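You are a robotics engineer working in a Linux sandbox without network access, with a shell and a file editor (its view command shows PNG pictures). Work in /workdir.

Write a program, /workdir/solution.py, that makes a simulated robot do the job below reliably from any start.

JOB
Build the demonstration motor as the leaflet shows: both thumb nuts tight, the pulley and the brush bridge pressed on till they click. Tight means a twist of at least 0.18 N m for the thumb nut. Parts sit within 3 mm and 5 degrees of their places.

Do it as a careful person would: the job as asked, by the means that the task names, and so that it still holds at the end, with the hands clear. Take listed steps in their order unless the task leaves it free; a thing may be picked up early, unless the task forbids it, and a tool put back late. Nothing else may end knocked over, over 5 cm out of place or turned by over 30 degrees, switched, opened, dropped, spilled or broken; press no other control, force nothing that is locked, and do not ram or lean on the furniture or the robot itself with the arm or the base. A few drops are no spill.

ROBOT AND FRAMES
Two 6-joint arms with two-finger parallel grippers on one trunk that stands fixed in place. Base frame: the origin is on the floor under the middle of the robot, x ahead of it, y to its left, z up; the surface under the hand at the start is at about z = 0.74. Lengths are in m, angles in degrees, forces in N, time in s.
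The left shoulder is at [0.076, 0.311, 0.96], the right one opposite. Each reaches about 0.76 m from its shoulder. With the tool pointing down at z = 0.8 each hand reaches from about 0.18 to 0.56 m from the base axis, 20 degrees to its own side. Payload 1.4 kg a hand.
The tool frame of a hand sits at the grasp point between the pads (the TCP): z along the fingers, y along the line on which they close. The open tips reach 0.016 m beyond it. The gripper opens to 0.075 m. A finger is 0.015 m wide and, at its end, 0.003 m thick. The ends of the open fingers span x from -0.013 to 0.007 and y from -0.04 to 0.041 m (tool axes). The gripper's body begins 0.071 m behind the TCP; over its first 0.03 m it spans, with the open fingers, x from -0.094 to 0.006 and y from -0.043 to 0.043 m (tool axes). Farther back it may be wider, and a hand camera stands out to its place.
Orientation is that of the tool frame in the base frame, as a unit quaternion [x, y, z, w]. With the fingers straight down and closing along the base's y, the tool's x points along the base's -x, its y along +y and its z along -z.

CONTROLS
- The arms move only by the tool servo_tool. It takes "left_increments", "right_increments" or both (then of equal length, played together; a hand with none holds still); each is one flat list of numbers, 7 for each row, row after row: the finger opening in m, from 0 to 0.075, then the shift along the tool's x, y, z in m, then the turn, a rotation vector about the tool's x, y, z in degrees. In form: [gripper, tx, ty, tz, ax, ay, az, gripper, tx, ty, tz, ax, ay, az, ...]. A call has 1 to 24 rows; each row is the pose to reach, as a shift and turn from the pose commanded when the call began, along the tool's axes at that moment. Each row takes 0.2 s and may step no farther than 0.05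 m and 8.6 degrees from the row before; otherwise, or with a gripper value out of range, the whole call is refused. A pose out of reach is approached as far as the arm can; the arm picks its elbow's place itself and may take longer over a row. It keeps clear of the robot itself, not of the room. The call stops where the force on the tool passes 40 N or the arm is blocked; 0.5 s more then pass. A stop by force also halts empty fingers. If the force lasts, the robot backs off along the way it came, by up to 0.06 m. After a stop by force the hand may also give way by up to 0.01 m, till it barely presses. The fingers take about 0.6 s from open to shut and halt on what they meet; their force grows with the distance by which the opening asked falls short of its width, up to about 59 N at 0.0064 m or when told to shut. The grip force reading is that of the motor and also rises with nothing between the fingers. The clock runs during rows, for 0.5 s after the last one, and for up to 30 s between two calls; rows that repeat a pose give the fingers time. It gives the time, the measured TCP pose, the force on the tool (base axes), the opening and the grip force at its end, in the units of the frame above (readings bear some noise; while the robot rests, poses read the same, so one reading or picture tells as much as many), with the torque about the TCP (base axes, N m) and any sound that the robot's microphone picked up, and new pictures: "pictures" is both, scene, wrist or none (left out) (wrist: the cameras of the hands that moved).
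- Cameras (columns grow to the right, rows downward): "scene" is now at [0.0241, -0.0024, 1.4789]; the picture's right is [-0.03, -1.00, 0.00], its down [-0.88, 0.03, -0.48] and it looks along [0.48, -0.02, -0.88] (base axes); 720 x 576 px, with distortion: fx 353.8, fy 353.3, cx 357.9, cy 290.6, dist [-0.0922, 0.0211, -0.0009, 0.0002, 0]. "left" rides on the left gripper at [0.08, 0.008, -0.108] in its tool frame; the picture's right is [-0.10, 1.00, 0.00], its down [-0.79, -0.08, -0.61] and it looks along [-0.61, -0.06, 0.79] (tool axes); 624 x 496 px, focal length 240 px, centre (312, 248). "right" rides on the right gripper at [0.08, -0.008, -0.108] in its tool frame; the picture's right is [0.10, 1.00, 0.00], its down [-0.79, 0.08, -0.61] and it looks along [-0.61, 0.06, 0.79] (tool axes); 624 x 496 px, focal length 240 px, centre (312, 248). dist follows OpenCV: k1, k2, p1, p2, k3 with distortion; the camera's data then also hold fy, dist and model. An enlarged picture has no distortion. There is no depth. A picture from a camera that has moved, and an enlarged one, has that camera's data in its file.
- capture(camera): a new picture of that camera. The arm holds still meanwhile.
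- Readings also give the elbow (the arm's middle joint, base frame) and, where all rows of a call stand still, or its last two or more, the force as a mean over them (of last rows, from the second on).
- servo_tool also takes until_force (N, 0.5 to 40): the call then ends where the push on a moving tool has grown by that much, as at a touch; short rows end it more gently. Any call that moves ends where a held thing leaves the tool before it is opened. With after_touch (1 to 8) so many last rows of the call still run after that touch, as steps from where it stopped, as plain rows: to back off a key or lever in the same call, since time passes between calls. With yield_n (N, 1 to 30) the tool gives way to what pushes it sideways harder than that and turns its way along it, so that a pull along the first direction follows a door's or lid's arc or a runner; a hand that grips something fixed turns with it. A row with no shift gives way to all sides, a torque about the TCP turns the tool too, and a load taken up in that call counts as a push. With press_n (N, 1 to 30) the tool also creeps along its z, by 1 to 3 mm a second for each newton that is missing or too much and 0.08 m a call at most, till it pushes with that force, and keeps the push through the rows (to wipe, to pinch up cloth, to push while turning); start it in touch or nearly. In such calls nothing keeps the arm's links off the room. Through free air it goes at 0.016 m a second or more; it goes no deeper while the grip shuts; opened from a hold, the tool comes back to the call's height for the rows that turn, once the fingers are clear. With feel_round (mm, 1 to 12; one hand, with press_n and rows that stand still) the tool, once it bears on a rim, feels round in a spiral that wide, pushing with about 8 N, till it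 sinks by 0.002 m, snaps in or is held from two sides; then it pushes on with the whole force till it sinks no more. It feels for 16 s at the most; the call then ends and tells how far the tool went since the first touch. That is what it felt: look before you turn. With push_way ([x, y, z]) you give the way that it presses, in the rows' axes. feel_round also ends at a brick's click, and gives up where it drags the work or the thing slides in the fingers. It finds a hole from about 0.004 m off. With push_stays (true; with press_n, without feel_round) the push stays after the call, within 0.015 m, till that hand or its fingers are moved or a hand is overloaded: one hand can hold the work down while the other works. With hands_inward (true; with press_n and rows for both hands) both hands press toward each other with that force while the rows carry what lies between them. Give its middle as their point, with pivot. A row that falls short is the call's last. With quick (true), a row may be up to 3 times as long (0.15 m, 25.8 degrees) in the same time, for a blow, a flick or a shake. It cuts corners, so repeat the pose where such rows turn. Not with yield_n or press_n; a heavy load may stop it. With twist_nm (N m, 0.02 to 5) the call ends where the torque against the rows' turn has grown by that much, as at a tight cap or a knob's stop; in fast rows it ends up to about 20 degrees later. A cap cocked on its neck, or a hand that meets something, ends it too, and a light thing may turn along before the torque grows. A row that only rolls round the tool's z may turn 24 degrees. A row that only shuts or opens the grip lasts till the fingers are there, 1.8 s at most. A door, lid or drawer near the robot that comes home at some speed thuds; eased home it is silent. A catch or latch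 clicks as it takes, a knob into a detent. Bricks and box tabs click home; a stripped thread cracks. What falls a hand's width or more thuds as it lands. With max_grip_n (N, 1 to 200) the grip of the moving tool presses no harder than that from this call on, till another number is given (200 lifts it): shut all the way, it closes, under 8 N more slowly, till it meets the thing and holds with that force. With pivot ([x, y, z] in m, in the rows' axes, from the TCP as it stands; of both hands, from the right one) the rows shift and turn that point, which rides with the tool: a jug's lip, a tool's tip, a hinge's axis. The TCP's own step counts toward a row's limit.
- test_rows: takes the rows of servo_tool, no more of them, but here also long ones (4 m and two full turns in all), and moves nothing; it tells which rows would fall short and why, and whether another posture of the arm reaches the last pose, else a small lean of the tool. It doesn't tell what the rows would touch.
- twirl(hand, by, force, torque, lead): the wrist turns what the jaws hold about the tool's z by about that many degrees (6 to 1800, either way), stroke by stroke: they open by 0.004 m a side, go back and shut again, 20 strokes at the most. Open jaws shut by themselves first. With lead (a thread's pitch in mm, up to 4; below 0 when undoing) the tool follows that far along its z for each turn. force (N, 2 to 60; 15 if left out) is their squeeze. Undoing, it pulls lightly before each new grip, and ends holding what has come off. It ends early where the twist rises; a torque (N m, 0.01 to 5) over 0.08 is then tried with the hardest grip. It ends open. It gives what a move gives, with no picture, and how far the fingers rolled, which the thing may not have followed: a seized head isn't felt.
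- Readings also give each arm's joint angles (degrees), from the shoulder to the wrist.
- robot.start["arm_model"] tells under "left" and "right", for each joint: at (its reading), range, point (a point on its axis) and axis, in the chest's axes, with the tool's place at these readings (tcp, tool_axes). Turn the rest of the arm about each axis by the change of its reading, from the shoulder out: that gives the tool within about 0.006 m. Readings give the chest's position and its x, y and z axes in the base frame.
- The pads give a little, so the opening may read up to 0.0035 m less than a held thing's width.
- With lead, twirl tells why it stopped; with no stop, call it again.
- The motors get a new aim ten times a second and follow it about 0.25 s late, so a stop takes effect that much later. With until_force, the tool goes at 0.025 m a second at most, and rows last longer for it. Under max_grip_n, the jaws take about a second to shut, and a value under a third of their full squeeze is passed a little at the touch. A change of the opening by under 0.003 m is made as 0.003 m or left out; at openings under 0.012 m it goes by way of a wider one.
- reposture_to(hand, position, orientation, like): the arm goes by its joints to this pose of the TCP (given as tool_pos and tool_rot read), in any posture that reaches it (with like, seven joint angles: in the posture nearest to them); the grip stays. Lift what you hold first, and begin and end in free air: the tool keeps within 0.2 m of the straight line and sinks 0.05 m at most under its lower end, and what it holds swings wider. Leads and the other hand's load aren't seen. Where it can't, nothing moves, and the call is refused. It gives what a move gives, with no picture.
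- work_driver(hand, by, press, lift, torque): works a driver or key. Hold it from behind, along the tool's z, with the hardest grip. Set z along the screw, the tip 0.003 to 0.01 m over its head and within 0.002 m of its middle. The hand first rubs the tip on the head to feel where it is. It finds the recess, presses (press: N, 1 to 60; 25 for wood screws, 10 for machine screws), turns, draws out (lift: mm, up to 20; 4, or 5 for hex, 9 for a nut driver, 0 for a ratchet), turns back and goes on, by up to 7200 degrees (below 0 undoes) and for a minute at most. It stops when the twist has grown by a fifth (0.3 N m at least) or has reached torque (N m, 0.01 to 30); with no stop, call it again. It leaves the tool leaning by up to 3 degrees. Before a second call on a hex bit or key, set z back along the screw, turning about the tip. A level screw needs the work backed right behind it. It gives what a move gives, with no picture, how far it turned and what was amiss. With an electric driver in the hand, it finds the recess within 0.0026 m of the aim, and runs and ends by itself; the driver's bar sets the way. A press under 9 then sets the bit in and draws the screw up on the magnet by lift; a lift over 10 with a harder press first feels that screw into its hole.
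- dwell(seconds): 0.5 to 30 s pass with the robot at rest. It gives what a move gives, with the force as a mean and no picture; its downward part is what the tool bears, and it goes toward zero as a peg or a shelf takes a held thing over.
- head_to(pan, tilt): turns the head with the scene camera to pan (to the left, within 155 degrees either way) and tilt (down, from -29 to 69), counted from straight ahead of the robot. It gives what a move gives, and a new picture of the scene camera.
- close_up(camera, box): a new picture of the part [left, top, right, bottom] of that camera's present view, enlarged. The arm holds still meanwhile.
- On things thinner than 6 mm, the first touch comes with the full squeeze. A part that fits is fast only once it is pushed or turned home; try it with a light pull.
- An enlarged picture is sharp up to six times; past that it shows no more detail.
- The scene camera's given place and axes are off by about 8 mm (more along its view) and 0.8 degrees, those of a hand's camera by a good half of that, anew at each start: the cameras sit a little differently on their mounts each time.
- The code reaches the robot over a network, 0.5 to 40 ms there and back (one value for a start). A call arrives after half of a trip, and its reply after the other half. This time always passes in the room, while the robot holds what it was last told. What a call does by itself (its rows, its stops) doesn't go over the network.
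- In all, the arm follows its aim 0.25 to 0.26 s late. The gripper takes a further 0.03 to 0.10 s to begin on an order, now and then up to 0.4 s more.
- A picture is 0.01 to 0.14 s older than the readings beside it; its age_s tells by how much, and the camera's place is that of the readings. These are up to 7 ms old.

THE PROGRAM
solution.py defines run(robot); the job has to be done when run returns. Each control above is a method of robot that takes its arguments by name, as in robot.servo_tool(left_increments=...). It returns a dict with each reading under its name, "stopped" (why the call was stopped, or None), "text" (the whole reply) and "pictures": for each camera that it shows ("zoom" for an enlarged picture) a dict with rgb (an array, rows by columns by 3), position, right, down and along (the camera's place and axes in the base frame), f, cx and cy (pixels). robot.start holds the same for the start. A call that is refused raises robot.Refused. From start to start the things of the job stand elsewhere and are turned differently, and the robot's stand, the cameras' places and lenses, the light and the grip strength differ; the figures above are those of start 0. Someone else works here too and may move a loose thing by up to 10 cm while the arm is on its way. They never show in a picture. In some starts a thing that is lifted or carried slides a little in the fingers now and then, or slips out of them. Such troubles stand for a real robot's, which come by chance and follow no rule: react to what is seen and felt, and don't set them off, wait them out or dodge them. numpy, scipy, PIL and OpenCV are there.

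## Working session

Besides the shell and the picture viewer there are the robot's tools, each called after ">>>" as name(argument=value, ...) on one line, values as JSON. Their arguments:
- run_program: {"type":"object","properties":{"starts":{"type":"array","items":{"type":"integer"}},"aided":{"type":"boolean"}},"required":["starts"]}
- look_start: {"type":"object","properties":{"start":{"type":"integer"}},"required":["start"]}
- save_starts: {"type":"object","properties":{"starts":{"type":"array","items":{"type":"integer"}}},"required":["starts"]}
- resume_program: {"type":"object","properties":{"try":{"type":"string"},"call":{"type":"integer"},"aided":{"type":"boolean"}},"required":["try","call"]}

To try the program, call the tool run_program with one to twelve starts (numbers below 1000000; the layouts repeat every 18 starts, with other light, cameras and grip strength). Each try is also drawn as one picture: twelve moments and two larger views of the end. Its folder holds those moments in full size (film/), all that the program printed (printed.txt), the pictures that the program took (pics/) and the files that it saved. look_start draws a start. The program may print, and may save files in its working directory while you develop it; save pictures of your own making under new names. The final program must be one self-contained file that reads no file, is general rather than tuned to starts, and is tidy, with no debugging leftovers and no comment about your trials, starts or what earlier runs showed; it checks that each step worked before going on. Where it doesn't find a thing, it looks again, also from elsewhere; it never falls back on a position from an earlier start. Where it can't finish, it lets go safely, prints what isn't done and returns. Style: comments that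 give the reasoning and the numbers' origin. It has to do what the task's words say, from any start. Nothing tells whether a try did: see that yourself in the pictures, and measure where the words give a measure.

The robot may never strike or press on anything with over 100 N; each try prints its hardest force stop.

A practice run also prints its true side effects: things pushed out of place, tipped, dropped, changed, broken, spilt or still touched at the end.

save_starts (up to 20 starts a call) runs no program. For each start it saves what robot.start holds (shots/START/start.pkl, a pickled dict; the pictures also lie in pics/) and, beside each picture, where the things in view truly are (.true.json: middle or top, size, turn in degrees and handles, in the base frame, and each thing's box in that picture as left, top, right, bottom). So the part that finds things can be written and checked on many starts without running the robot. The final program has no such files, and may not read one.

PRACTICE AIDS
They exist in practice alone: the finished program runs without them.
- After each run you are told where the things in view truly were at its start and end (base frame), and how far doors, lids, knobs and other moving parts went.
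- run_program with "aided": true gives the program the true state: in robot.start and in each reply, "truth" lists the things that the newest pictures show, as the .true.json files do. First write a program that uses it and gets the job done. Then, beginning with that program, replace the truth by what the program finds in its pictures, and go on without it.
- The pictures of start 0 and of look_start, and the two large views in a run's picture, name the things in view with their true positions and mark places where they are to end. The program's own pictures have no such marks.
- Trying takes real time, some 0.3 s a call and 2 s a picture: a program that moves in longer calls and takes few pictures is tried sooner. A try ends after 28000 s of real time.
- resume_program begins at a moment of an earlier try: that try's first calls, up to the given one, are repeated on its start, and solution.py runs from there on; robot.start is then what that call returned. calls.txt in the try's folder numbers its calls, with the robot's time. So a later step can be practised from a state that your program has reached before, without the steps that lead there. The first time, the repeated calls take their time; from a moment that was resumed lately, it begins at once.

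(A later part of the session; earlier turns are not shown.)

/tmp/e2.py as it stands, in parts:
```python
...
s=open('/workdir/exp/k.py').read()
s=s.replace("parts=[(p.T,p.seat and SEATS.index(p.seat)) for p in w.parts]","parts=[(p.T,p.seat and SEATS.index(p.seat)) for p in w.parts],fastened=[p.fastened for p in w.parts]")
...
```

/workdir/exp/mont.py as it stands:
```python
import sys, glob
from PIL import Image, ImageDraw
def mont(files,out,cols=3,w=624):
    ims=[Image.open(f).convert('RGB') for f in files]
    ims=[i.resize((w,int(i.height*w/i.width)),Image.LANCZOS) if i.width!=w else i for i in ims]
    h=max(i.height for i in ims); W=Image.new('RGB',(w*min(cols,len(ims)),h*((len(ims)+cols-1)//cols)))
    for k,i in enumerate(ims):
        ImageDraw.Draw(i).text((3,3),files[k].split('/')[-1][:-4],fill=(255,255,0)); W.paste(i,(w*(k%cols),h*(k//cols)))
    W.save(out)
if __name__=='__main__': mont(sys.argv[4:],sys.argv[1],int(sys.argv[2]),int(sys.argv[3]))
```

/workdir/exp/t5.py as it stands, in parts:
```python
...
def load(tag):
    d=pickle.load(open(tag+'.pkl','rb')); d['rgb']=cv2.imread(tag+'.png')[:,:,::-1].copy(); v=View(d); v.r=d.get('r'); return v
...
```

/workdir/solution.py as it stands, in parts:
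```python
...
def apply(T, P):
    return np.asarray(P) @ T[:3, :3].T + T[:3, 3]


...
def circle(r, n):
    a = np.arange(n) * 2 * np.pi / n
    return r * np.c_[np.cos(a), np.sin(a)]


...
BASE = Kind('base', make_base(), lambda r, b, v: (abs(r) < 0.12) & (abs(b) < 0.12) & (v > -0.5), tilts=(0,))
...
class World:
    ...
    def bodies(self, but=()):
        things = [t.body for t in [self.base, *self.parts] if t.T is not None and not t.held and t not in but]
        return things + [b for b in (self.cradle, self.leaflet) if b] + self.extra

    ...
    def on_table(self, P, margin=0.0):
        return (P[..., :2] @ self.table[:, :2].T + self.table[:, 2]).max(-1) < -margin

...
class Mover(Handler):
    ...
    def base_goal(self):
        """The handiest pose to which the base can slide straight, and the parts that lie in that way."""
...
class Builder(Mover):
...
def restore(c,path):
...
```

```bash
cd /workdir; cat > exp/t6.py <<'E'
import os,sys; os.chdir('/tmp'); exec(open('/workdir/solution.py').read())
def log(*a): print(*a)
class Fake: Refused=Exception; start=pickle.load(open('/workdir/shots/0/start.pkl','rb'))
def draw(c,way=()):
    im=np.full((420,700,3),255,np.uint8); w=c.world
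    def px(P): return np.c_[350-P[:,1]*500,430-P[:,0]*500].astype(np.int32)
    def hull(b,col,t=1): cv2.polylines(im,[cv2.convexHull(px(apply(b[1],b[0].corners)))],True,col,t)
    g=np.array([(x,y,0) for x in np.arange(0,.85,.01) for y in np.arange(-.7,.7,.01)])
    for u in px(g[w.on_table(g)]): cv2.circle(im,tuple(int(v) for v in u),1,(200,200,200))
    for b in w.boards: hull(b,(0,150,0))
    for b in w.bodies(): hull(b,(0,0,0))
    for B in way: hull((BASE.shape,B),(0,0,255))
    for k in (-1,1): cv2.circle(im,tuple(int(v) for v in px(np.array([[.06,.3*k,0]]))[0]),int(.467*500),(255,0,0))
    return im
if __name__=='__main__':
  for f in sys.argv[1:]:
    c=Builder(Fake); restore(c,'/workdir/runs/'+f); t=time.time(); way,bl=c.base_goal()
    cv2.imwrite('/tmp/lay_%s.png'%f.split('/')[0],draw(c,way[-1:]))
E
python3 exp/t6.py 025_start{19,20,21,22}/cp_cal.pkl; python3 exp/mont.py /tmp/m.png 2 600 /tmp/lay_025_start{19,20,21,22}.png
```

```text
GOAL [501. -85. 758.   0.   0. 171.] [501. -85. 758.   0.   0. 171.] ease -90 -> -90 []
GOAL [488. -14. 758.   0.  -0. -16.] [400.  15. 758.  -0.  -0.   4.] ease -90 -> -2 []
GOAL [ 374. -105.  758.   -0.    0.  -21.] [325. -30. 758.   0.   0.  -1.] ease -90 -> 11 []
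GOAL [443.  -3. 758.   0.  -0. 167.] [355.  45. 758.   0.  -0. 167.] ease -90 -> 7 []
```

View /tmp/m.png

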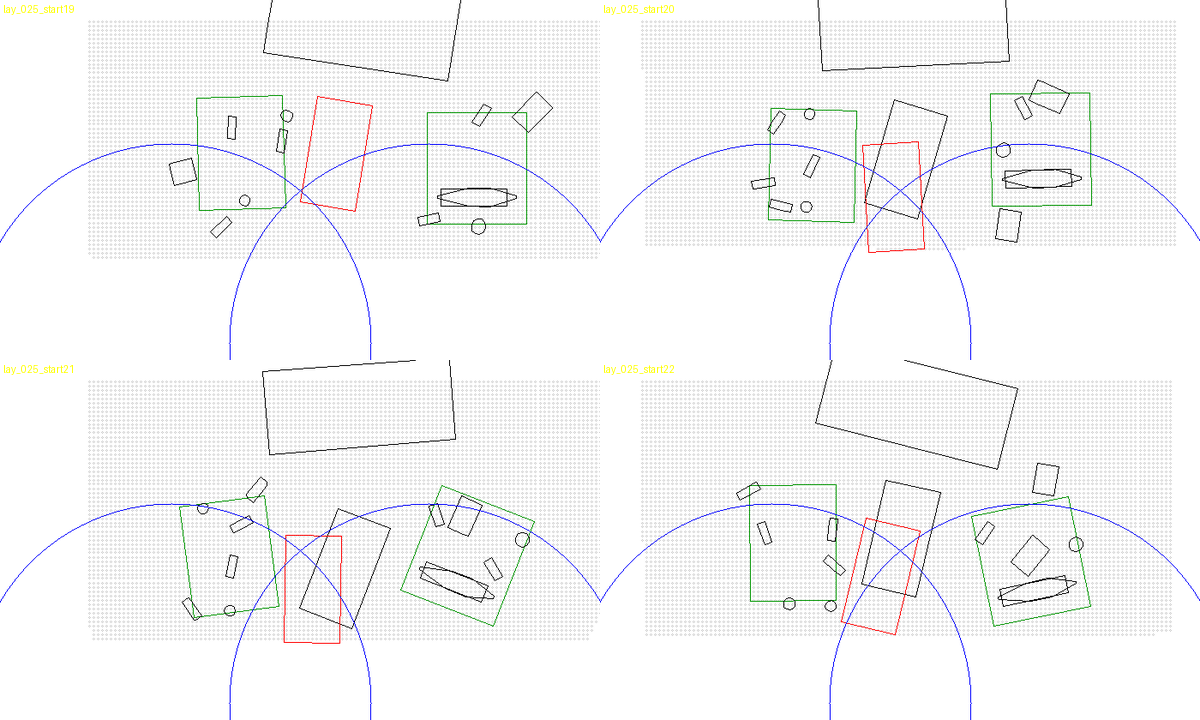

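```bash
cd /workdir; for s in 18 20 21 24 26 27 28 29; do echo == $s; grep -A2 'on stud' runs/025_start$s/log.txt | sed 's/  */ /g' | grep -v '^--' | cut -c1-120 | grep -v SAYS | paste - - - | cut -c1-260; done; grep -c 'BACK OFF' runs/025_start*/log.txt
```

```text
== 18
 on stud [ 0.3 -0.4 6.2 0.1 -0.1 -0.2] [ 0.8 -0.4 5.2]	 turn 0.6 [ 1.2 1. -0.2 -0. -0. 0. ] [ 1. -0.3 4.2] [-0.24 0. 0.04] w 24.6 None	 pull 0.5 [ 1.1 0.8 -7.6]
 on stud [ 0.4 0.1 6.1 -0.1 -0.1 -0.1] [-1. 0.8 3.8]	 turn 0.4 [ 0.7 1. -0.4 -0.2 -0.3 0. ] [ 0.5 -1.5 3.1] [-0.03 0.16 0.07] w 24.1 None	 pull 0.5 [ 0.1 1.4 -5.8]
== 20
 on stud [-0.5 0.1 6.5 -0.1 -0. 0. ] [ 1.5 -1.3 4.8]	 turn 0.4 [ 0.7 0.5 -0. -0.2 -0.4 -0. ] [ 0.3 -0.7 4.9] [-0.22 0.08 0.06] w 23.4 None	 pull 0.9 [-0.1 1.5 -5.5]
== 21
 on stud [ 0.2 0.1 6.1 0.1 -0. 0. ] [-0.9 -0.1 3.9]	 turn 0.6 [ 0.3 0.8 -0.7 0. -0.1 -0. ] [1. 0.6 2.8] [-0.14 -0.01 0.01] w 23.1 None	 pull 0.9 [ 1.2 0.8 -6. ]
== 24
 on stud [ 3.8 -7.6 3.6 -1.7 -0.8 -0.1] [ 0.2 -0.2 0.3]	 turn 1.0 [ 4.7 -7.6 -0.8 1.5 1.2 -0. ] [1.3 2. 3.6] [-0.06 0.04 0. ] w 24.1 None	 pull 6.6 [ 0.9 -0.4 -0.9]
 on stud [0.3 0.1 6. 0.1 0. 0.3] [-0.4 0.3 4.3]	 turn 0.6 [ 1.4 0.9 -1.1 -0.2 0.1 -0. ] [1.9 1.9 2.9] [-0.16 0.06 0.02] w 23.1 None	 pull 0.9 [ 1.9 1.3 -7.8]
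 on stud [ 0.8 0.8 6.3 0.3 -0.1 0.1] [ 1.1 -0.7 0.9]	 turn 0.7 [ 1.1 0.7 -0. -0.2 -0.3 0. ] [ 1.1 -1.5 3.8] [-0.05 0.17 0.05] w 23.1 None	 pull 1.1 [ 0.6 -0.1 -6. ]
== 26
 on stud [-7.1 -6.1 6.9 -1.8 1.5 -0. ] [ 1. -0.9 2.9]	 turn 0.7 [-3.3 -6.9 2.8 1.6 -0.9 -0. ] [-1.5 -0.4 3.8] [-0.03 -0.01 0.03] w 23.2 None	 pull 5.1 [-1.4 0.5 -0.8]
 on stud [-0.6 0.1 6.3 0.1 0.1 -0. ] [ 1. -0.1 4.3]	 turn 0.4 [ 0.1 0.7 0.2 -0.1 -0.3 -0. ] [0.3 1.1 3.5] [-0.26 0.05 0.04] w 23.2 None	 pull 1.1 [ 0.6 0.3 -4.3]
 on stud [ 0.7 -0.3 5.9 -0.2 -0.2 -0.1] [1.9 0.2 5.1]	 turn 0.7 [ 0.8 0.5 -0.2 -0.3 0.2 -0. ] [0. 0.3 3.3] [-0.28 -0.15 0.03] w 24.4 None	 pull 0.9 [ 0.5 1.7 -6.7]
== 27
 on stud [ 0.4 -0.2 6.5 0.1 0.1 -0.1] [0.2 0. 4.2]	 turn 0.3 [ 0.7 0.4 0.8 -0.1 -0.1 0. ] [1.4 1. 2.1] [-0.19 0.04 0.04] w 23.3 None	 pull 0.2 [ 0.2 1.2 -6.7]
 on stud [-0.2 0.2 5.9 0.2 -0. 0. ] [1. 0.9 3.2]	 turn 0.3 [ 3.4 -0.5 0.1 -0.2 0.3 -0. ] [ 1.1 -2.1 3.6] [0.07 0.11 0.03] w 23.3 None	 pull 0.4 [-0.5 1.1 -6.3]
== 28
 on stud [ 0.3 0.6 6.2 0.3 -0.2 -0.2] [-0.4 0.2 2.6]	 turn 0.3 [-0.5 1.5 0.6 -0.4 -0.3 0. ] [1. 0.2 3.1] [-0.16 0.1 0.06] w 23.0 None	 pull 0.8 [ 0.8 0.3 -6. ]
 on stud [ 0.2 0.3 5.5 0.2 -0.2 0.1] [ 0.4 -0.6 3.2]	 turn 0.9 [ 0.3 0.8 0.3 0. -0.5 -0. ] [-0.2 -0.8 3.7] [-0.26 -0.2 0.02] w 23.4 None	 pull 0.5 [ 0.2 0.6 -4.6]
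== 29
 on stud [-0.6 -0. 6.3 -0. 0.2 -0.1] [-0.2 0.9 5.7]	 turn 0.9 [-0.4 0.8 -0. -0.3 -0.2 0. ] [-0.9 -0.1 4.2] [-0.21 -0.3 0.01] w 24.7 None	 pull 0.6 [ 0. 1.5 -7.7]
 on stud [-0.6 -0.5 5.9 -0.1 -0.2 -0.1] [-0.2 0.7 3.3]	 turn -0.1 [-1. 0.8 -0.1 -0.3 -0. -0. ] [ 3. -1. 3.] [0.16 0.25 0.04] w 23.2 None	 pull 0.7 [ 0.6 0.1 -5.1]
runs/025_start18/log.txt:12
runs/025_start19/log.txt:1
runs/025_start20/log.txt:1
runs/025_start21/log.txt:0
runs/025_start22/log.txt:0
runs/025_start23/log.txt:4
runs/025_start24/log.txt:8
runs/025_start25/log.txt:8
runs/025_start26/log.txt:2
runs/025_start27/log.txt:3
runs/025_start28/log.txt:3
runs/025_start29/log.txt:0
```

```bash
cd /workdir; ./lg 025_start20 'PLAN thumb nut at the comm' 62 | cut -c1-130
```

```text
PLAN thumb nut at the commutator end 1.0 [('l', 0, 26, (0.0), (0.0))] cpu 0.2
n064_sight nut 0.92 0.002 [-0.3 -0.1 -0. ] [-2. -0.5 1.1]
pick left nut lean 0 w 24.3/25.6 [ 0.1 -0.5 -0.1 -0.1 0.3 -0. ] drop 1.0 [ 0.07 -0.24 0.19]
n065_held nut 0.70 64 [ 0. -0.1 0.3 -0.3 0.2 1.2]
n066_held nut 0.74 58 [-0.1 0. 0.1 0. -0.1 1.9]
n067_base 0.89 364 [-1.5 -3.5 0.6 -0.2 -0.2 -0.2]
n068_held nut 0.77 57 [ 0.4 0. -0.5 0.1 -0. 3. ]
n069_base 0.87 349 [-0.3 -0.1 -0.2 -0. -0.1 0. ]
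lined [ 0.5 -0.3 11.5 0. -0.1 0.2]
 feed 0 [-0.4 0.1 7. 0.1 0.1 -0.2] [0.7 0.5 1. ]
 feed 1 [-0. 0.3 6.7 0.1 0.1 -0. ] [0.3 0. 6.2]
 feed wiggle 2 [-0.3 -0. 6.6 -0.1 0. -0. ] [-0.7 2. 6. ]
n070_held nut 0.81 55 [ 0. 0.1 -0.1 -0.4 -0.1 3.2]
n071_base 0.88 337 [-0.5 -0.6 -0.2 -0.3 -0.2 -0.1]
 feed look 3 [-0. -0.2 7.4 0.3 0.3 -0.4] [ 2.1 -1. 3.2]
 feed wiggle 4 [-0.1 0. 7.3 -0.1 0. 0.9] [ 0.8 -0.8 1.9]
 feed (1.3, 0) 5 [ 1.1 0.6 7.1 -0.1 -0.2 0.1] [-0.2 1.5 4.6]
 feed (-1.3, 0) 6 [ 0.7 -1.7 8. 0.2 0. 0.1] [-0.1 1.4 6. ]
 feed (0, 1.3) 7 [-0.6 -0.5 7.3 -0.1 -0.2 -0. ] [0.3 0.4 3.7]
 feed (0, -1.3) 8 [ 0.3 0.1 6.9 0.3 0.3 -0.1] [-0.1 0.7 5. ]
BACK OFF
n072_held nut 0.86 58 [ 0.2 -0.1 0.2 0.2 -0.6 2.9]
n073_base 0.88 388 [-0.2 -0.3 0.6 -0.3 -0.3 -0. ]
n074_held nut 0.90 58 [-0. -0. 0.1 0. 0.1 1. ]
n075_base 0.89 367 [ 0.2 0.3 -0. -0.3 -0.2 0.1]
lined [-0.4 0.7 9.9 0.2 0.2 -0.1]
 feed 0 [ 0.7 0.7 6.6 0.1 -0.1 0. ] [ 0.2 -0.3 4.3]
 feed 1 [-0.3 -0.3 6.7 0. 0. -0.1] [0.4 0.5 6.5]
 feed wiggle 2 [ 0. 0.4 6.4 -0.2 0.1 0.2] [0.3 1.1 5.4]
 on stud [-0.5 0.1 6.5 -0.1 -0. 0. ] [ 1.5 -1.3 4.8]
 turn 0.4 [ 0.7 0.5 -0. -0.2 -0.4 -0. ] [ 0.3 -0.7 4.9] [-0.22 0.08 0.06] w 23.4 None
 pull 0.9 [-0.1 1.5 -5.5]
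n076_base 0.88 354 [ 1. 1.6 0.2 -0.1 -0.1 0.2]
n077_seated nut 0.92 72 [-0.1 0.4 6. ] [-0. -0. -7.]
CHECKPOINT nut_5 call 560 sim 721 wall 963 cpu 52
 turn 0.2 [-1.1 0.8 2.5 -0.2 -0.3 -0. ] [ 1.8 -1.4 1.2] [-0.02 0. 0.01] w 25.1 None
 turn -0.1 [ 2.4 -0.4 -0.4 -0.2 0.1 0. ] [ 1. -0.2 -0.8] [-0.01 -0.01 -0.02] w 48.1 None
 turn 0.3 [-0.2 1.1 1. -0. -0.1 -0. ] [ 0.5 -0.1 1.6] [-0.16 -0.04 0. ] w 23.8 None
 turn -0.5 [ 1.8 -0.7 1. -0.4 0.1 0. ] [ 1.7 -0.5 -0.2] [-0.01 0.03 0.04] w 47.9 None
 turn 0.3 [ 0.6 0.8 1. -0.2 -0.1 -0. ] [ 2.3 -0.9 0.4] [0.02 0.04 0.02] w 25.3 None
 turn -0.7 [ 1.4 0.2 0.6 0. 0.1 -0. ] [ 1.8 -0.9 -0.2] [-0.02 0. -0.01] w 48.3 None
 turn 0.2 [0. 0.9 0.6 0.1 0. 0. ] [ 0.4 -0.8 1.2] [-0.06 -0.02 0.01] w 24.9 None
 turn -0.5 [ 1.3 0.9 1.7 -0.2 0.2 0. ] [ 1.9 -1.7 -0.4] [0.02 0.02 0.02] w 47.9 None
 turn 0.4 [ 0.2 1. 1.4 -0.2 0.1 0. ] [ 1.7 -1.5 -0.4] [-0.09 -0.02 0. ] w 23.8 None
 turn -0.1 [ 1.3 0.5 1. -0.1 0.1 0. ] [0.9 0.5 0.2] [ 0.03 0. -0.06] w 47.9 None
 turn 0.6 [-0.2 1.2 0.9 0.2 -0.2 -0. ] [ 0.6 -0.8 0. ] [-0.05 0.01 0.05] w 25.5 None
 turn -0.2 [ 2.1 1. 0.5 -0.1 0.1 0. ] [ 1.8 -0.8 -1.1] [ 0.04 -0.03 0.01] w 48.5 None
 turn 0.6 [-0.4 1.1 0.4 -0. -0. 0. ] [ 0.9 -0.9 -0.5] [-0.11 -0.1 0. ] w 24.7 None
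 turn -0.5 [ 1.1 0.3 0.7 -0.1 0. -0. ] [ 0.3 -0.5 -0.1] [ 0.01 -0.03 -0.02] w 47.7 None
 turn 0.6 [-0.1 1.2 1.1 0.1 -0.2 -0. ] [ 0.9 -0.7 0.4] [-0.13 0.02 0.02] w 23.8 None
 turn -0.4 [ 0.9 0.6 1.3 -0.4 0.1 0. ] [ 0.7 -0.4 0.8] [ 0.01 -0.01 0. ] w 47.9 None
 turn 0.3 [-0.5 1. 1. -0.1 -0.3 -0. ] [ 0.6 -0.8 0.7] [-0.07 -0.01 0.02] w 25.5 None
 turn -0.4 [ 1.2 0.2 0.5 -0.2 0.2 0. ] [ 0.9 -1.7 0.3] [ 0.04 -0.04 -0.03] w 48.5 None
 SAYS 598 servo_tool ['stopped in row 6 (left hand): the torque grew by the amount asked; the commanded pose is now the measured o
STOPPED left stopped in row 6 (left hand): the torque grew by the amount asked; the commanded pose is now the measured one
 turn 138.7 [-0.8 -0.4 1.4 0.1 0.2 0. ] [2. 0.7 1. ] [-0.12 -0.01 -0.04] w 23.8 stopped in row 6 (left hand): the torque grew by t
 turn -0.1 [ 0. 0.5 1.5 -0.3 -0.1 0. ] [ 1.9 -0.7 -0.5] [ 0. -0.01 -0.01] w 47.9 None
 tight 0.32 0.45 -1.8 [-0.4 0.7 1.5] [-1.9 1.4 -0.5] [-0.11 -0.24 0.11] w 24.7
 tight 0.32 1.0 -3.2 [-0.2 0.6 1.4] [ 0.6 -0.3 0. ] [0.21 0.23 0.12] w 24.7
 tight 0.32 0.64 -5.4 [-0.4 0.5 1.3] [-1.3 0.8 -0.5] [-0.2 -0.27 0.09] w 24.7
 tight 0.32 0.96 -7.0 [-0.4 0.3 1.4] [-1. -0.7 -0.6] [0.12 0.09 0.11] w 24.7
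 tight 0.32 1.06 -8.8 [0.3 0.7 1.6] [-3.6 2.2 0.6] [-0.33 -0.42 0.17] w 24.7
```

```bash
cd /workdir; ./lg 025_start27 'CHECKPOINT 9' 150 | cut -c1-150 | grep -v SAYS
```

```text
CHECKPOINT 9 call 748 sim 1066 wall 1541 cpu 51
PLAN brush bridge 4.9 [('r', 90, 52, (0.0), (0.0)), ('r', 45, 52, (0.4), (0.4)), ('r', -15, 52, (0.1), (0.2))] cpu 0.2
n112_sight bridge 0.92 0.002 [-0.1 -0.3 -0.2] [-1.4 -1.2 -0.7]
pick right bridge lean 90 w 51.6/52.0 [ 0.5 1.4 -0.9 -0. 0.2 -0.4] drop 2.9 [-0.83 0.09 1.17]
n113_held bridge 0.87 215 [ 1.3 -0.1 -0.3 -0.1 -0.1 0.3]
n114_held bridge 0.84 215 [ 0.1 -0. -0.1 0.2 0.2 0. ]
down [ 1.5 -1. -1.4 -0.1 -0.2 0.2] [-0.4 -0.3 5.3]
PLAN brush bridge 3.9 [('r', 45, 52, (0.4), (0.4)), ('r', -15, 52, (0.1), (0.2))] cpu 0.4
n115_sight bridge 0.74 0.009 [-0.3 0.3 0.2] [ 1. -2.2 8. ]
pick right bridge lean 45 w 51.1/52.0 [-0.6 -0.4 0.3 -0.1 -0.2 0.1] drop 4.0 [-0.19 0.42 2. ]
n116_held bridge 0.88 189 [-2. -0.3 1.1 0.5 0.1 0.3]
n117_held bridge 0.84 190 [-0. 0. -0.1 -0. -0. -0. ]
down [ 0.2 -0.8 -2.6 -0.1 0.1 0.2] [0.9 1.4 5.4]
PLAN brush bridge 1.3 [('r', -15, 52, (0.1), (0.2))] cpu 0.0
n118_sight bridge 0.86 0.002 [-0.2 0.2 2.9] [ 0.1 -1.4 -1. ]
pick right bridge lean -15 w 51.1/52.0 [ 0.2 1.2 0. -0.3 0. -0.1] drop 3.1 [ 0.26 -0.07 2.6 ]
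n119_held bridge 0.89 207 [ 1.5 -0.1 -1.5 0.3 -0.3 -0.6]
n120_held bridge 0.81 207 [-0.1 -0. -1. 0.1 0.7 0.3]
n121_base 0.81 134 [-1.6 1.5 -0.7 0.4 0.3 -0.1]
n122_held bridge 0.75 170 [0.5 0. 1.5 0.3 2.3 0.2]
n123_base 0.80 146 [-0.4 1.5 -0.2 -0.1 0.4 -0. ]
lined [-0. -0.2 14.3 -0.4 -0.4 0. ]
 feed 1 [-1.9 2.2 13. 0.3 0.4 0. ] [1.8 2.1 2.1]
 feed wiggle 2 [-3.4 1.6 12.9 0.4 0.7 0.2] [0.5 0.4 0. ]
n124_held bridge 0.78 150 [ 0.4 0.1 0.3 -0.3 1.2 -0.1]
n125_base 0.88 133 [-0.3 0.9 -0.1 -0.2 0.3 0.1]
 feed look 3 [ 0.1 0. 12. -0.1 -0.2 -0.1] [-0.9 0.7 6.5]
 feed wiggle 0 [-7. 1.3 10.5 -0.1 1.4 -0.1] [-0.3 0.3 -0.6]
BACK OFF
n126_held bridge 0.80 207 [-0.5 -0.1 0.2 0.1 -0.8 -0.2]
n127_base 0.84 115 [-1.3 2.7 -0.8 -0.3 0. 0.1]
n128_held bridge 0.78 162 [0.3 0. 0. 0. 0.7 0.2]
n129_base 0.76 144 [-0.6 -1.6 -0.2 0.1 -0.2 -0. ]
lined [ 0.8 -1.2 17.3 -0. -0.4 -0. ]
 feed 0 [ 1.9 -0.2 13.9 -0.1 -0.2 -0.1] [0.4 0.1 0.4]
 feed 1 [ 1.2 -1.2 12.5 -0. -0.2 0.2] [ 0.2 -0.1 4. ]
 feed wiggle 0 [-6.8 0.3 10.6 0.4 1.3 0.3] [1.3 0.4 1.2]
 feed 1 [-5.7 2.3 9.9 0.5 1.3 0.2] [-0.1 1.2 -0.7]
 feed wiggle 2 [-5. 2.3 10.2 0.3 1.1 0.2] [-0.5 0.8 -0.7]
n130_held bridge 0.80 149 [ 0.3 0. -0.1 -0.1 0.5 0.1]
n131_base 0.77 122 [ 0.5 -0.2 -0.8 0.4 -0.3 -0.3]
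 feed look 3 [ 1.5 -0.3 13.2 0.1 -0.1 -0. ] [-0.9 -0.4 6.5]
 feed wiggle 4 [-2.1 1.1 13.2 0.2 0.7 -0.4] [-1.9 -1. 2.8]
 feed (1.3, 0) 5 [-2.9 0.3 13.5 0.1 0.2 0.2] [1.1 0.9 4.5]
 feed (-1.3, 0) 6 [-0.2 0.4 13.6 0.3 0.5 0. ] [-0.6 -0.1 3.7]
 feed (0, 1.3) 7 [ 0.1 -1.8 13.1 0. -0. 0.1] [ 0.3 -1.3 3.3]
 feed (0, -1.3) 8 [-1.1 0.9 13.6 0.1 0.4 -0. ] [ 0.2 -0.7 3. ]
 feed wiggle 9 [-4.3 3.6 13.7 0.6 0.8 0.3] [-1.3 0. 2.8]
 feed (2.4, 0) 10 [-2.7 0.5 13.5 0.2 0.2 -0.1] [-0.7 -2.3 2.6]
 feed (-2.4, 0) 11 [ 1.4 0.8 13.3 0.4 0.3 0.1] [0.2 0.6 3.3]
 feed (0, 2.4) 12 [-1.4 -1.7 13.5 0.2 0.3 0.2] [ 0. -1. 4.5]
 feed (0, -2.4) 13 [ 0.2 2.7 13.5 0.3 0. -0.1] [-0.8 -0.8 3.2]
BACK OFF
n132_held bridge 0.79 207 [-0.4 -0.1 0.1 0.2 -0.8 -0. ]
n133_base 0.86 107 [-0.6 -1.3 -0.3 -0.1 0.2 -0.1]
n134_held bridge 0.76 166 [ 0.4 0.1 -0.1 -0.2 0.6 0. ]
n135_base 0.80 131 [-0.2 -1.2 -0.6 0. -0.3 -0.2]
lined [-0.2 0.1 17.7 -0. -0. 0.1]
 feed 0 [-1. 0.4 13.3 0.1 0.1 0.2] [ 0.2 -0.8 0.2]
 feed 1 [-1.2 0.4 13. 0. 0.2 0.1] [ 0.5 -0.8 4.8]
 feed wiggle 2 [-1.1 0.4 12.9 0.1 0.1 -0.4] [ 0. -1. 5.2]
n136_held bridge 0.80 148 [-0.2 -0. 0.2 -0.1 -0. -0.2]
n137_base 0.87 137 [ 0.9 -2.2 -0.5 -0.1 0.3 -0. ]
 feed look 3 [ 0.2 -0.3 12.3 -0.1 -0.2 -0.1] [0. 0.9 5.5]
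 feed wiggle 4 [-3.3 3. 12.7 0.4 0.5 -0. ] [1.5 1.3 3.9]
 feed (1.3, 0) 5 [-3.4 2.3 12.6 0.3 0.3 -0.3] [ 0.2 -0.1 4. ]
 feed (-1.3, 0) 6 [-0.1 -0.1 12.6 -0.1 0. 0.1] [0.3 1.3 2.4]
 feed (0, 1.3) 7 [ 1.1 -1.2 12.1 -0.1 -0.2 -0.1] [0.5 0.1 3.8]
 feed (0, -1.3) 8 [ 1.2 -0.7 12.2 -0.5 -0.2 -0.1] [-1.1 -1.1 6.4]
 feed wiggle 9 [-3.4 3.5 12.6 0.2 0.8 -0.3] [-0.7 -1.1 3.3]
 feed (2.4, 0) 10 [-4.8 1.5 12.5 0.1 0.2 0.1] [-0.5 1. 5.2]
 feed (-2.4, 0) 11 [ 0.9 -0.4 12.3 -0.2 -0.1 -0.1] [1.1 0.7 2.8]
 feed (0, 2.4) 12 [ 0.9 -3.1 12. -0.2 -0.2 -0.1] [ 0.4 -1.3 4.5]
 feed (0, -2.4) 13 [-0.2 2.1 12.1 0. -0. -0.2] [-0.8 -1.5 4.1]
BACK OFF
n138_held bridge 0.79 207 [-0.4 -0.1 0.1 0.1 -0.6 0. ]
n139_base 0.88 106 [-0.4 -0.9 -0.5 0.1 -0.1 -0.2]
n140_held bridge 0.81 160 [ 0.5 0.1 -0.2 0.1 0.7 0.2]
n141_base 0.77 132 [-0.7 -1.1 -0.2 0.1 -0.2 -0.1]
lined [-0.1 0.6 20.2 0. -0.1 0.3]
 feed 0 [-1.6 0.6 15.8 0. 0.3 -0. ] [ 0.5 -0.4 -0.5]
 feed 0 [-2. 1.4 12.8 0.1 0.2 -0.1] [-0.5 0.2 2.9]
 feed 1 [-2.1 1.2 12.7 0.1 0.2 -0.1] [-0.8 -1. 4.9]
 feed wiggle 2 [-2.1 1.3 12.8 0.1 0.4 -0.4] [0.7 0.4 4.8]
n142_held bridge 0.79 151 [ 0.3 0. -0.3 -0.1 0.2 -0. ]
n143_base 0.78 129 [ 0.1 -0.9 -0.2 0.1 -0.4 -0.1]
 feed look 3 [-1.6 1. 13. 0.1 0.3 -0. ] [-0.6 0.1 3.3]
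 feed wiggle 4 [-2.2 -0. 12.8 0.1 0.3 0.2] [-1.7 -1.8 2.2]
 feed (1.3, 0) 5 [-4.6 1.6 13. 0.2 0.3 -0. ] [0.6 0.3 5. ]
 feed (-1.3, 0) 6 [ 2.2 -1.1 12.7 -0.2 -0.1 -0.1] [-0.4 0. 5. ]
 feed (0, 1.3) 7 [-0.2 -1.6 12.8 0.1 0.1 -0. ] [ 0.3 -0.8 4.3]
 feed (0, -1.3) 8 [-3.1 4.2 13.2 0.3 0.3 -0. ] [ 0. -0.4 2.4]
 feed wiggle 0 [-5.3 2.2 11.3 0.1 1.1 0.3] [-1. 0.1 0.3]
 feed 0 [-5.9 3.2 7.6 0.2 1.2 -0. ] [-1. -0.5 0.1]
CHECKPOINT press_bridge call 971 sim 1342 wall 1947 cpu 60
 feed 1 [-5.8 1.9 5.5 0. 1.2 0. ] [0.2 0.6 1. ]
 feed wiggle 0 [-5.4 2.2 3.9 0. 1.1 0.4] [-0.2 0.6 -0.3]
 feed 1 [-5.9 1.4 2.2 -0.1 1.2 0.4] [ 0. 0.4 -0.5]
 feed wiggle 2 [-5.6 1.8 1.1 -0.1 1.1 -0.4] [0.5 2.6 0.8]
 press 4 [-6. 1.2 -1. -0.2 1.1 0.1] [0.1 1.6 5.8] False
 press 6 [-5.7 1.1 -1.4 -0.2 0.9 0.1] [-1.5 0.4 9.1] False
 press 8 [-5.6 1. -1.6 -0.1 0.8 0.1] [-1.1 -0.5 11.7] False
 press 10 [-5.6 0.6 -1.7 -0.1 0.8 0.2] [-1.7 -0.9 12.8] False
 press 12 [-5. 0.9 -2.1 -0.1 0.8 0.1] [-0.6 -0.8 14.9] False
 press 14 [-4.7 1.1 -2.2 -0. 0.7 0.1] [-0.4 -0.5 15.2] False
 press 16 [-4.3 1.2 -2.4 -0.1 0.6 0.1] [-1.1 -0.5 18.4] False
 press 18 [-4.5 0.5 -2.5 -0. 0.6 0.3] [-1.1 -0.2 19.2] False
 press 20 [-3.7 1.1 -2.5 -0.1 0.7 0.1] [-1.8 -0.4 22.2] False
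 press 22 [-3.1 0.7 -3.1 -0.2 0.7 -0. ] [-1.7 -1. 24.1] False
TROUBLE the brush bridge doesn't sit in its place
base 0.90 [ 1.4 -2.7 -0.6 0.1 0. -0.1]
PLAN brush bridge 1.1 [('l', 0, 52, (0.1), (0.3))] cpu 0.1
n144_sight bridge 0.53 0.002 [-17.1 6.1 -1.5] [-4.2 -6. 4.1]
TROUBLE the bridge is not where it was
base 0.90 [-0. 0. -0.7 0. 0. -0. ]
spot bridge 0.89
PLAN brush bridge 2.0 [('r', -15, 52, (0.3), (0.5))] cpu 1.2
RESTATE right [ 0.2 -0.1 0.2 -0.8 -0. -0. ] [-0.2 -0.5 -0. 0.1 0.2 0.2] None
n145_sight bridge 0.74 0.002 [ 0.9 -0. -0.2] [-0.1 2.1 0.8]
pick right bridge lean -15 w 51.8/52.0 [ 1.3 -0.8 0.5 0.1 -0.1 0.2] drop 1.3 [1.77 1.34 1.25]
n146_held bridge 0.78 135 [ 1.9 0.2 -0.8 -0.2 0.2 -0.4]
n147_held bridge 0.74 201 [ -2. 0. 1.4 0.6 -21.3 -0.4]
n148_base 0.40 121 [ 6. 7.7 0.7 -0. 0.2 1.4]
TROUBLE the base is not where it was
n149_held bridge 0.52 211 [ 2.3 0.4 -0.3 -0.6 12.5 1.8]
down [ 83.2 102. 55. 19. -15.3 4.6] [12.4 18.6 5.4]
base 0.12 [ -4.2 -18.2 -0. -0.2 0. -0.7]
base 0.76 [-3.7 1.9 0.7 0.2 0.4 0.3]
gone bridge 0.04
spot bridge 0.57
n150_sweep bridge 0.00
RESTATE right [ 0. 0.3 -0.7 0.4 -0. -0.2] [-0.2 -0.4 0.1 0. -0.1 -0.4] None
n151_sweep bridge 0.00
n152_sweep bridge 0.00
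n153_sweep bridge 0.53
n154_sweep bridge 0.73
PLAN brush bridge 1.6 [('r', -15, 52, (0.5), (0.2))] cpu 0.0
n155_sight bridge 0.58 0.002 [ 23.7 -19.7 -4.7] [14.1 10.7 4.3]
TROUBLE the bridge is not where it was
base 0.78 [-0. 0. 0.8 0.2 0.5 0. ]
spot bridge 0.76
GOAL [ 421. -407. 758. 0. 0. 164.] [355. 45. 758. 0. 0. 164.] ease -90 -> 7 ['bridge']
TROUBLE the bridge is in the way and can't be gripped
base 0.79 [-0. 0. 0.8 0.2 0.5 -0. ]
gone bridge 0.81
spot bridge 0.47
n156_sweep bridge 0.00
n157_sweep bridge 0.00
n158_sweep bridge 0.00
n159_sweep bridge 0.72
```

View /workdir/runs/025_start27/film.png

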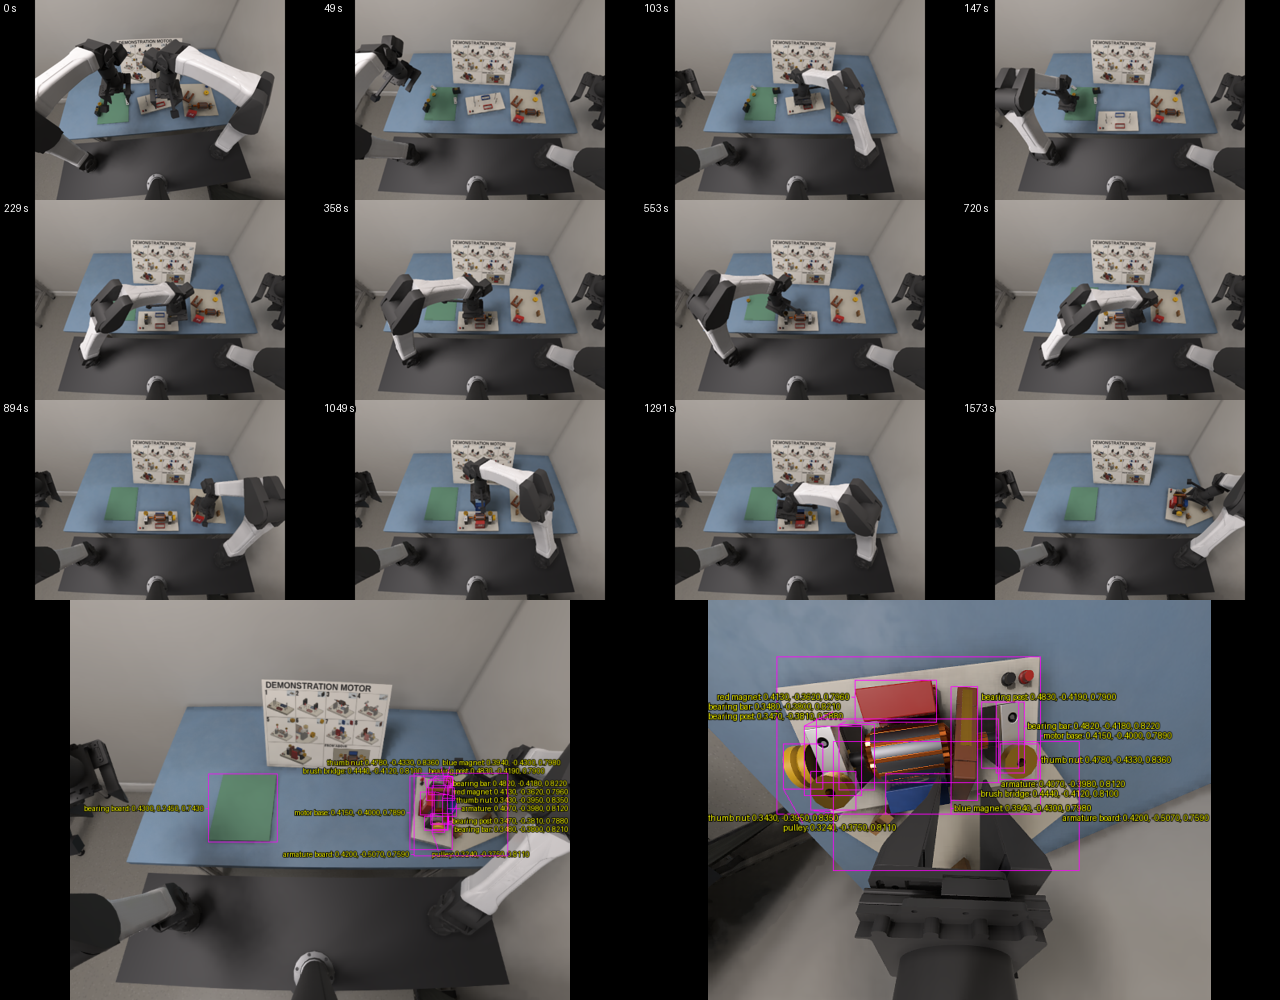

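```bash
cd /workdir; for s in 24 26 28 29; do echo == $s; ./lg 025_start$s 'CHECKPOINT 9' 250 | cut -c1-110 | grep -v SAYS | awk '/PLAN brush bridge [0-9.]* \[\([^()]*\([^()]*\), \([^()]*\)\)\]/{f=1} f' | grep -v 'press [0-9]* .*False' | head -32; done
```

```text
== 24
PLAN brush bridge 1.3 [('r', -15, 52, (0.1), (0.2))] cpu 0.0
n197_sight bridge 0.77 0.002 [-0.4 -0.2 -0.2] [ 0.5 -0.1 0.1]
pick right bridge lean -15 w 51.2/52.0 [ 0.4 -0. 1.6 -0.3 0.2 0.1] drop 2.1 [-0.85 0.01 0.73]
n198_held bridge 0.75 201 [ 0.1 -0.1 -1.1 0.2 0.4 -0.7]
n199_held bridge 0.82 206 [ 0.4 -0.1 0.3 0.2 -0.4 0.7]
n200_base 0.86 228 [ 0.6 0.9 1. 0.4 -0.3 0.2]
n201_held bridge 0.80 113 [ 0.6 -0.2 -0.2 0.4 0.8 0.5]
n202_base 0.85 186 [-0.2 1. 1.2 0.2 -0.1 0.2]
lined [-0.4 0. 17.2 0. 0.1 0.1]
 feed 0 [-0.6 -0.3 12.6 -0.1 0.2 0.2] [ 0.3 -0.8 -0.2]
 feed 0 [-0.1 -0.3 8.5 -0.1 0.1 0.1] [0.2 0.1 1. ]
 feed 0 [-0.2 -0.5 2.8 -0.1 0. 0.1] [ 0.4 -0.1 -0.1]
CHECKPOINT press_bridge call 1363 sim 1886 wall 2668 cpu 78
 feed 0 [ 0. -0.4 -0.3 -0.1 0. 0.1] [-0.1 -0.6 2.4]
 press 12 [-0.5 -1.9 -2.6 -0. 0.1 -0.1] [ 1.3 0. 15.4] True
n203_base 0.85 176 [ 1.5 -0.4 1. 0.2 -0. -0.1]
n204_seated bridge 0.80 93 [ 0.1 -0.4 -0.7] [-0.3 1. 0.6]
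CHECKPOINT 10 call 1375 sim 1898 wall 2691 cpu 78
n205_base 0.91 84 [ 1.5 -0.4 1. 0.1 -0.1 -0.2]
n206_seated red magnet 0.88 72 [-0.2 0.1 -0.3] [-0.2 -0.2 0.1]
n207_base 0.91 81 [ 1.5 -0.4 1. 0.1 -0.1 -0.2]
n208_seated blue magnet 0.89 100 [ 1.3 0.4 -0.6] [ 0. -0. 0.3]
DONE
== 26
PLAN brush bridge 1.0 [('r', 0, 52, (0.0), (0.0))] cpu 0.0
n132_sight bridge 0.82 0.002 [-0.5 0.3 -0.8] [ 4.7 -1.5 -0.2]
pick right bridge lean 0 w 51.3/52.0 [ 0.1 -0.7 0.3 0.1 -0.2 -0. ] drop 2.5 [ 0.65 -0.06 1.36]
n133_held bridge 0.85 199 [ 0.3 0.1 -0.3 -0.3 -0.4 -0.1]
n134_held bridge 0.68 199 [ 0.6 0.1 -0.3 -0.1 1.8 1.1]
n135_base 0.88 226 [ 1.2 -0.4 -0.4 0.1 0.1 -0.1]
n136_held bridge 0.76 141 [ 0.3 -0.1 3. 0.4 3.8 -0.8]
n137_base 0.90 182 [ 1.2 -0.9 -0.2 0.1 -0.3 -0.3]
lined [-0. 0.2 16.6 0.2 -0. -0.1]
 feed 0 [ 1.3 0.2 12.4 0. -0.2 0.2] [0.5 0.4 0. ]
 feed 0 [ 0.2 -0.4 10.2 0.1 -0.2 -0.5] [0.3 0.8 4. ]
 feed 1 [ 0.8 0.4 10.3 0.1 -0.2 -0.1] [0.9 1.1 6.5]
 feed wiggle 2 [-3.6 -4.6 9.8 -1.1 0.8 0.6] [0.2 0.4 4.6]
n138_held bridge 0.78 91 [ 0. 0.2 -0.1 -0.3 0. -0.3]
n139_base 0.86 165 [ 1.9 0.2 -0.4 -0.2 -0.3 -0.1]
 feed look 0 [-2.7 0.8 7.7 0.4 0.4 0. ] [ 0.2 -1.5 -0.5]
CHECKPOINT press_bridge call 997 sim 1400 wall 1990 cpu 61
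 feed 0 [-2.8 0.6 3.5 0.2 0.3 -0.2] [ 0. -0.8 0. ]
 feed 0 [-3. 0. -0.2 0. 0.3 -0.2] [ 0.3 -0.9 0.3]
TROUBLE the brush bridge doesn't sit in its place
base 0.91 [ 1.5 -0.4 -0.3 -0.1 0. -0.4]
PLAN brush bridge 1.3 [('l', -15, 52, (0.1), (0.2))] cpu 0.1
n140_sight bridge 0.80 0.002 [0.7 0.2 0.2] [ 0.6 -2.9 2.8]
pick left bridge lean -15 w 51.2/52.0 [ 0.5 -0.5 1. 0.1 0.1 0.1] drop 2.0 [-0.23 0.2 1.43]
n141_held bridge 0.86 205 [-0.4 -0.1 -0.8 0. -1.1 0.2]
n142_held bridge 0.86 205 [ 0. -0. -0. -0. -0. -0.]
n143_base 0.85 141 [-2.9 -1.4 1.7 0.2 0.7 -0. ]
n144_held bridge 0.78 169 [ 1.2 0.1 5.7 -0.3 0.1 -0.2]
n145_base 0.84 144 [ 1.2 0.2 1.6 -0.1 0.5 -0. ]
lined [ 1. 0. 14.3 0. -0.3 -0. ]
 feed 0 [-0.2 -0.1 11.1 -0.1 0.1 -0.1] [-0.2 -0.2 0.1]
 feed 0 [-0.5 0.4 8. 0. 0. -0.1] [-0.5 0.2 -0.3]
== 28
PLAN brush bridge 1.3 [('r', -15, 52, (0.1), (0.2))] cpu 0.0
n110_sight bridge 0.88 0.002 [-0.2 0.2 -0.7] [-3.9 -4.4 -1.2]
pick right bridge lean -15 w 51.1/52.0 [ 0.5 -0. 0.8 0.1 0.2 0.2] drop 3.4 [-0.52 0.57 0.86]
n111_held bridge 0.88 199 [ 0.5 -0.1 -1.3 0.1 -0.2 -0.3]
n112_held bridge 0.79 200 [-0. 0. 0.3 0.1 1.9 -0.2]
n113_base 0.85 161 [ 0.3 1.4 -0.2 -0.3 0.4 0.1]
n114_held bridge 0.78 155 [ 0.3 -0. 0.8 0.2 1.8 0.5]
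n115_base 0.86 151 [ 0.3 1. 0. -0.2 0.4 -0.1]
lined [ 1.4 0.1 12.7 -0.3 -0.3 -0.1]
 feed 1 [ 0.4 -0.3 11.9 -0.2 -0.2 0.1] [0.1 0.2 5.4]
 feed wiggle 0 [-7.8 2.2 9.5 0.6 1.3 0.4] [ 0.1 0.4 -0.2]
BACK OFF
n116_held bridge 0.82 200 [-0.4 0. -2.1 -0.3 -3.2 -0.2]
n117_base 0.82 142 [ 0.5 3.3 -0.2 -0. -0.2 -0.1]
n118_held bridge 0.78 165 [ 0.5 -0. 1.7 0.2 2.6 0.3]
n119_base 0.87 149 [-0.1 -1.9 0.1 -0.1 0.4 0.2]
lined [ 1.2 -0.4 16.1 -0.1 -0.5 0.1]
 feed 0 [ 0.9 -0.6 12.3 0.1 -0.1 0. ] [-0.5 0.3 2.8]
 feed 1 [ 0.8 -0.7 12.2 0.1 -0.1 0. ] [-0.1 0.5 5.4]
 feed wiggle 0 [-7.6 1.2 10.2 0.2 1.7 -0.1] [-1.1 -0.9 0.1]
BACK OFF
n120_held bridge 0.81 200 [-0.6 0. -1.4 -0.2 -2.5 -0.4]
n121_base 0.86 115 [-0.2 -0.2 -0.1 0.2 0.1 0.1]
n122_held bridge 0.77 153 [ 0.7 -0. 1.5 0.1 2.8 0.4]
n123_base 0.89 156 [ 0.3 -2.2 -0. -0.2 0.3 0.1]
lined [-0.2 -0. 16.1 0.3 -0.3 -0.1]
 feed 0 [-1.7 0.4 13.1 0. 0.2 -0.1] [-0.2 0.6 -0.4]
 feed 1 [-1.4 0.1 12.2 0. 0.2 -0.1] [0.4 0.4 4.3]
 feed wiggle 0 [-7.6 1.1 10.9 0.1 1.6 0.3] [-1.5 1. 0.4]
BACK OFF
n124_held bridge 0.80 201 [-0. -0. 0.2 0.1 0.1 0. ]
n125_base 0.79 135 [ 0.3 -1. -0.1 -0.1 0.4 -0. ]
== 29
PLAN brush bridge 1.2 [('r', 0, 52, (0.0), (0.3))] cpu 0.0
n124_sight bridge 0.87 0.002 [-0.1 0.7 0.1] [-1.8 -0.9 -2.1]
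pick right bridge lean 0 w 51.1/52.0 [ 0.3 0.3 -0.2 -0.1 -0.2 -0.3] drop 4.4 [-0.39 0.11 1.54]
n125_held bridge 0.84 202 [ 1.2 0. -0.6 0.1 -0.2 -0.3]
n126_held bridge 0.79 200 [ 0.1 -0.1 0.2 0.1 -0.2 0.4]
n127_base 0.88 252 [-2.1 1.6 0.8 0.3 -0.1 0.3]
n128_held bridge 0.80 127 [ 0.8 -0.1 0.7 -0. 2.8 0.1]
n129_base 0.92 190 [-1. 0.4 0.8 0.4 0.2 -0.1]
lined [-0.1 0. 16.9 0.2 0.1 0. ]
 feed 0 [ 0.5 0.4 13. 0.1 -0.2 0. ] [-1.1 -0.6 -1.5]
 feed 1 [ 1. 0.5 11.9 0.1 -0.2 0. ] [0. 0.1 4. ]
 feed wiggle 0 [-2.2 0.1 8.9 -0.2 0.3 -0.2] [-1. -0.7 0.8]
 feed 0 [-1.2 -1. 5.1 -0.3 0.5 -0.1] [-0.3 -0.2 -0.2]
CHECKPOINT press_bridge call 887 sim 1223 wall 1701 cpu 60
 feed 0 [-2.2 0.8 1.5 0.1 0.3 0.2] [-0.3 0.5 0. ]
 press 12 [-2.2 -1.2 -3.8 -0.2 0.4 -0.1] [-0.1 1.7 14.2] True
n130_base 0.91 219 [-0.9 -0.1 1.5 0.3 0.2 0. ]
n131_seated bridge 0.81 110 [ 0.2 -0.1 -1.7] [-0. 2. -0.3]
CHECKPOINT 10 call 899 sim 1234 wall 1724 cpu 61
n132_base 0.95 119 [-0.7 -0.1 1.3 0.3 0.2 0. ]
n133_seated red magnet 0.89 62 [-0.1 -0.3 0.1] [-0.5 -0.6 -0.1]
n134_base 0.95 108 [-0.7 -0.2 1.3 0.3 0.2 -0. ]
n135_seated blue magnet 0.91 93 [-0.1 0. -0.3] [-0.2 1.3 0.4]
DONE
```

```bash
cd /workdir/runs/025_start27; python3 ../../exp/mont.py /tmp/m.png 3 480 n120_held.jpg n121_base.jpg n122_held.jpg n123_base.jpg n130_held.jpg n131_base.jpg
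```

```text
(no output)
```

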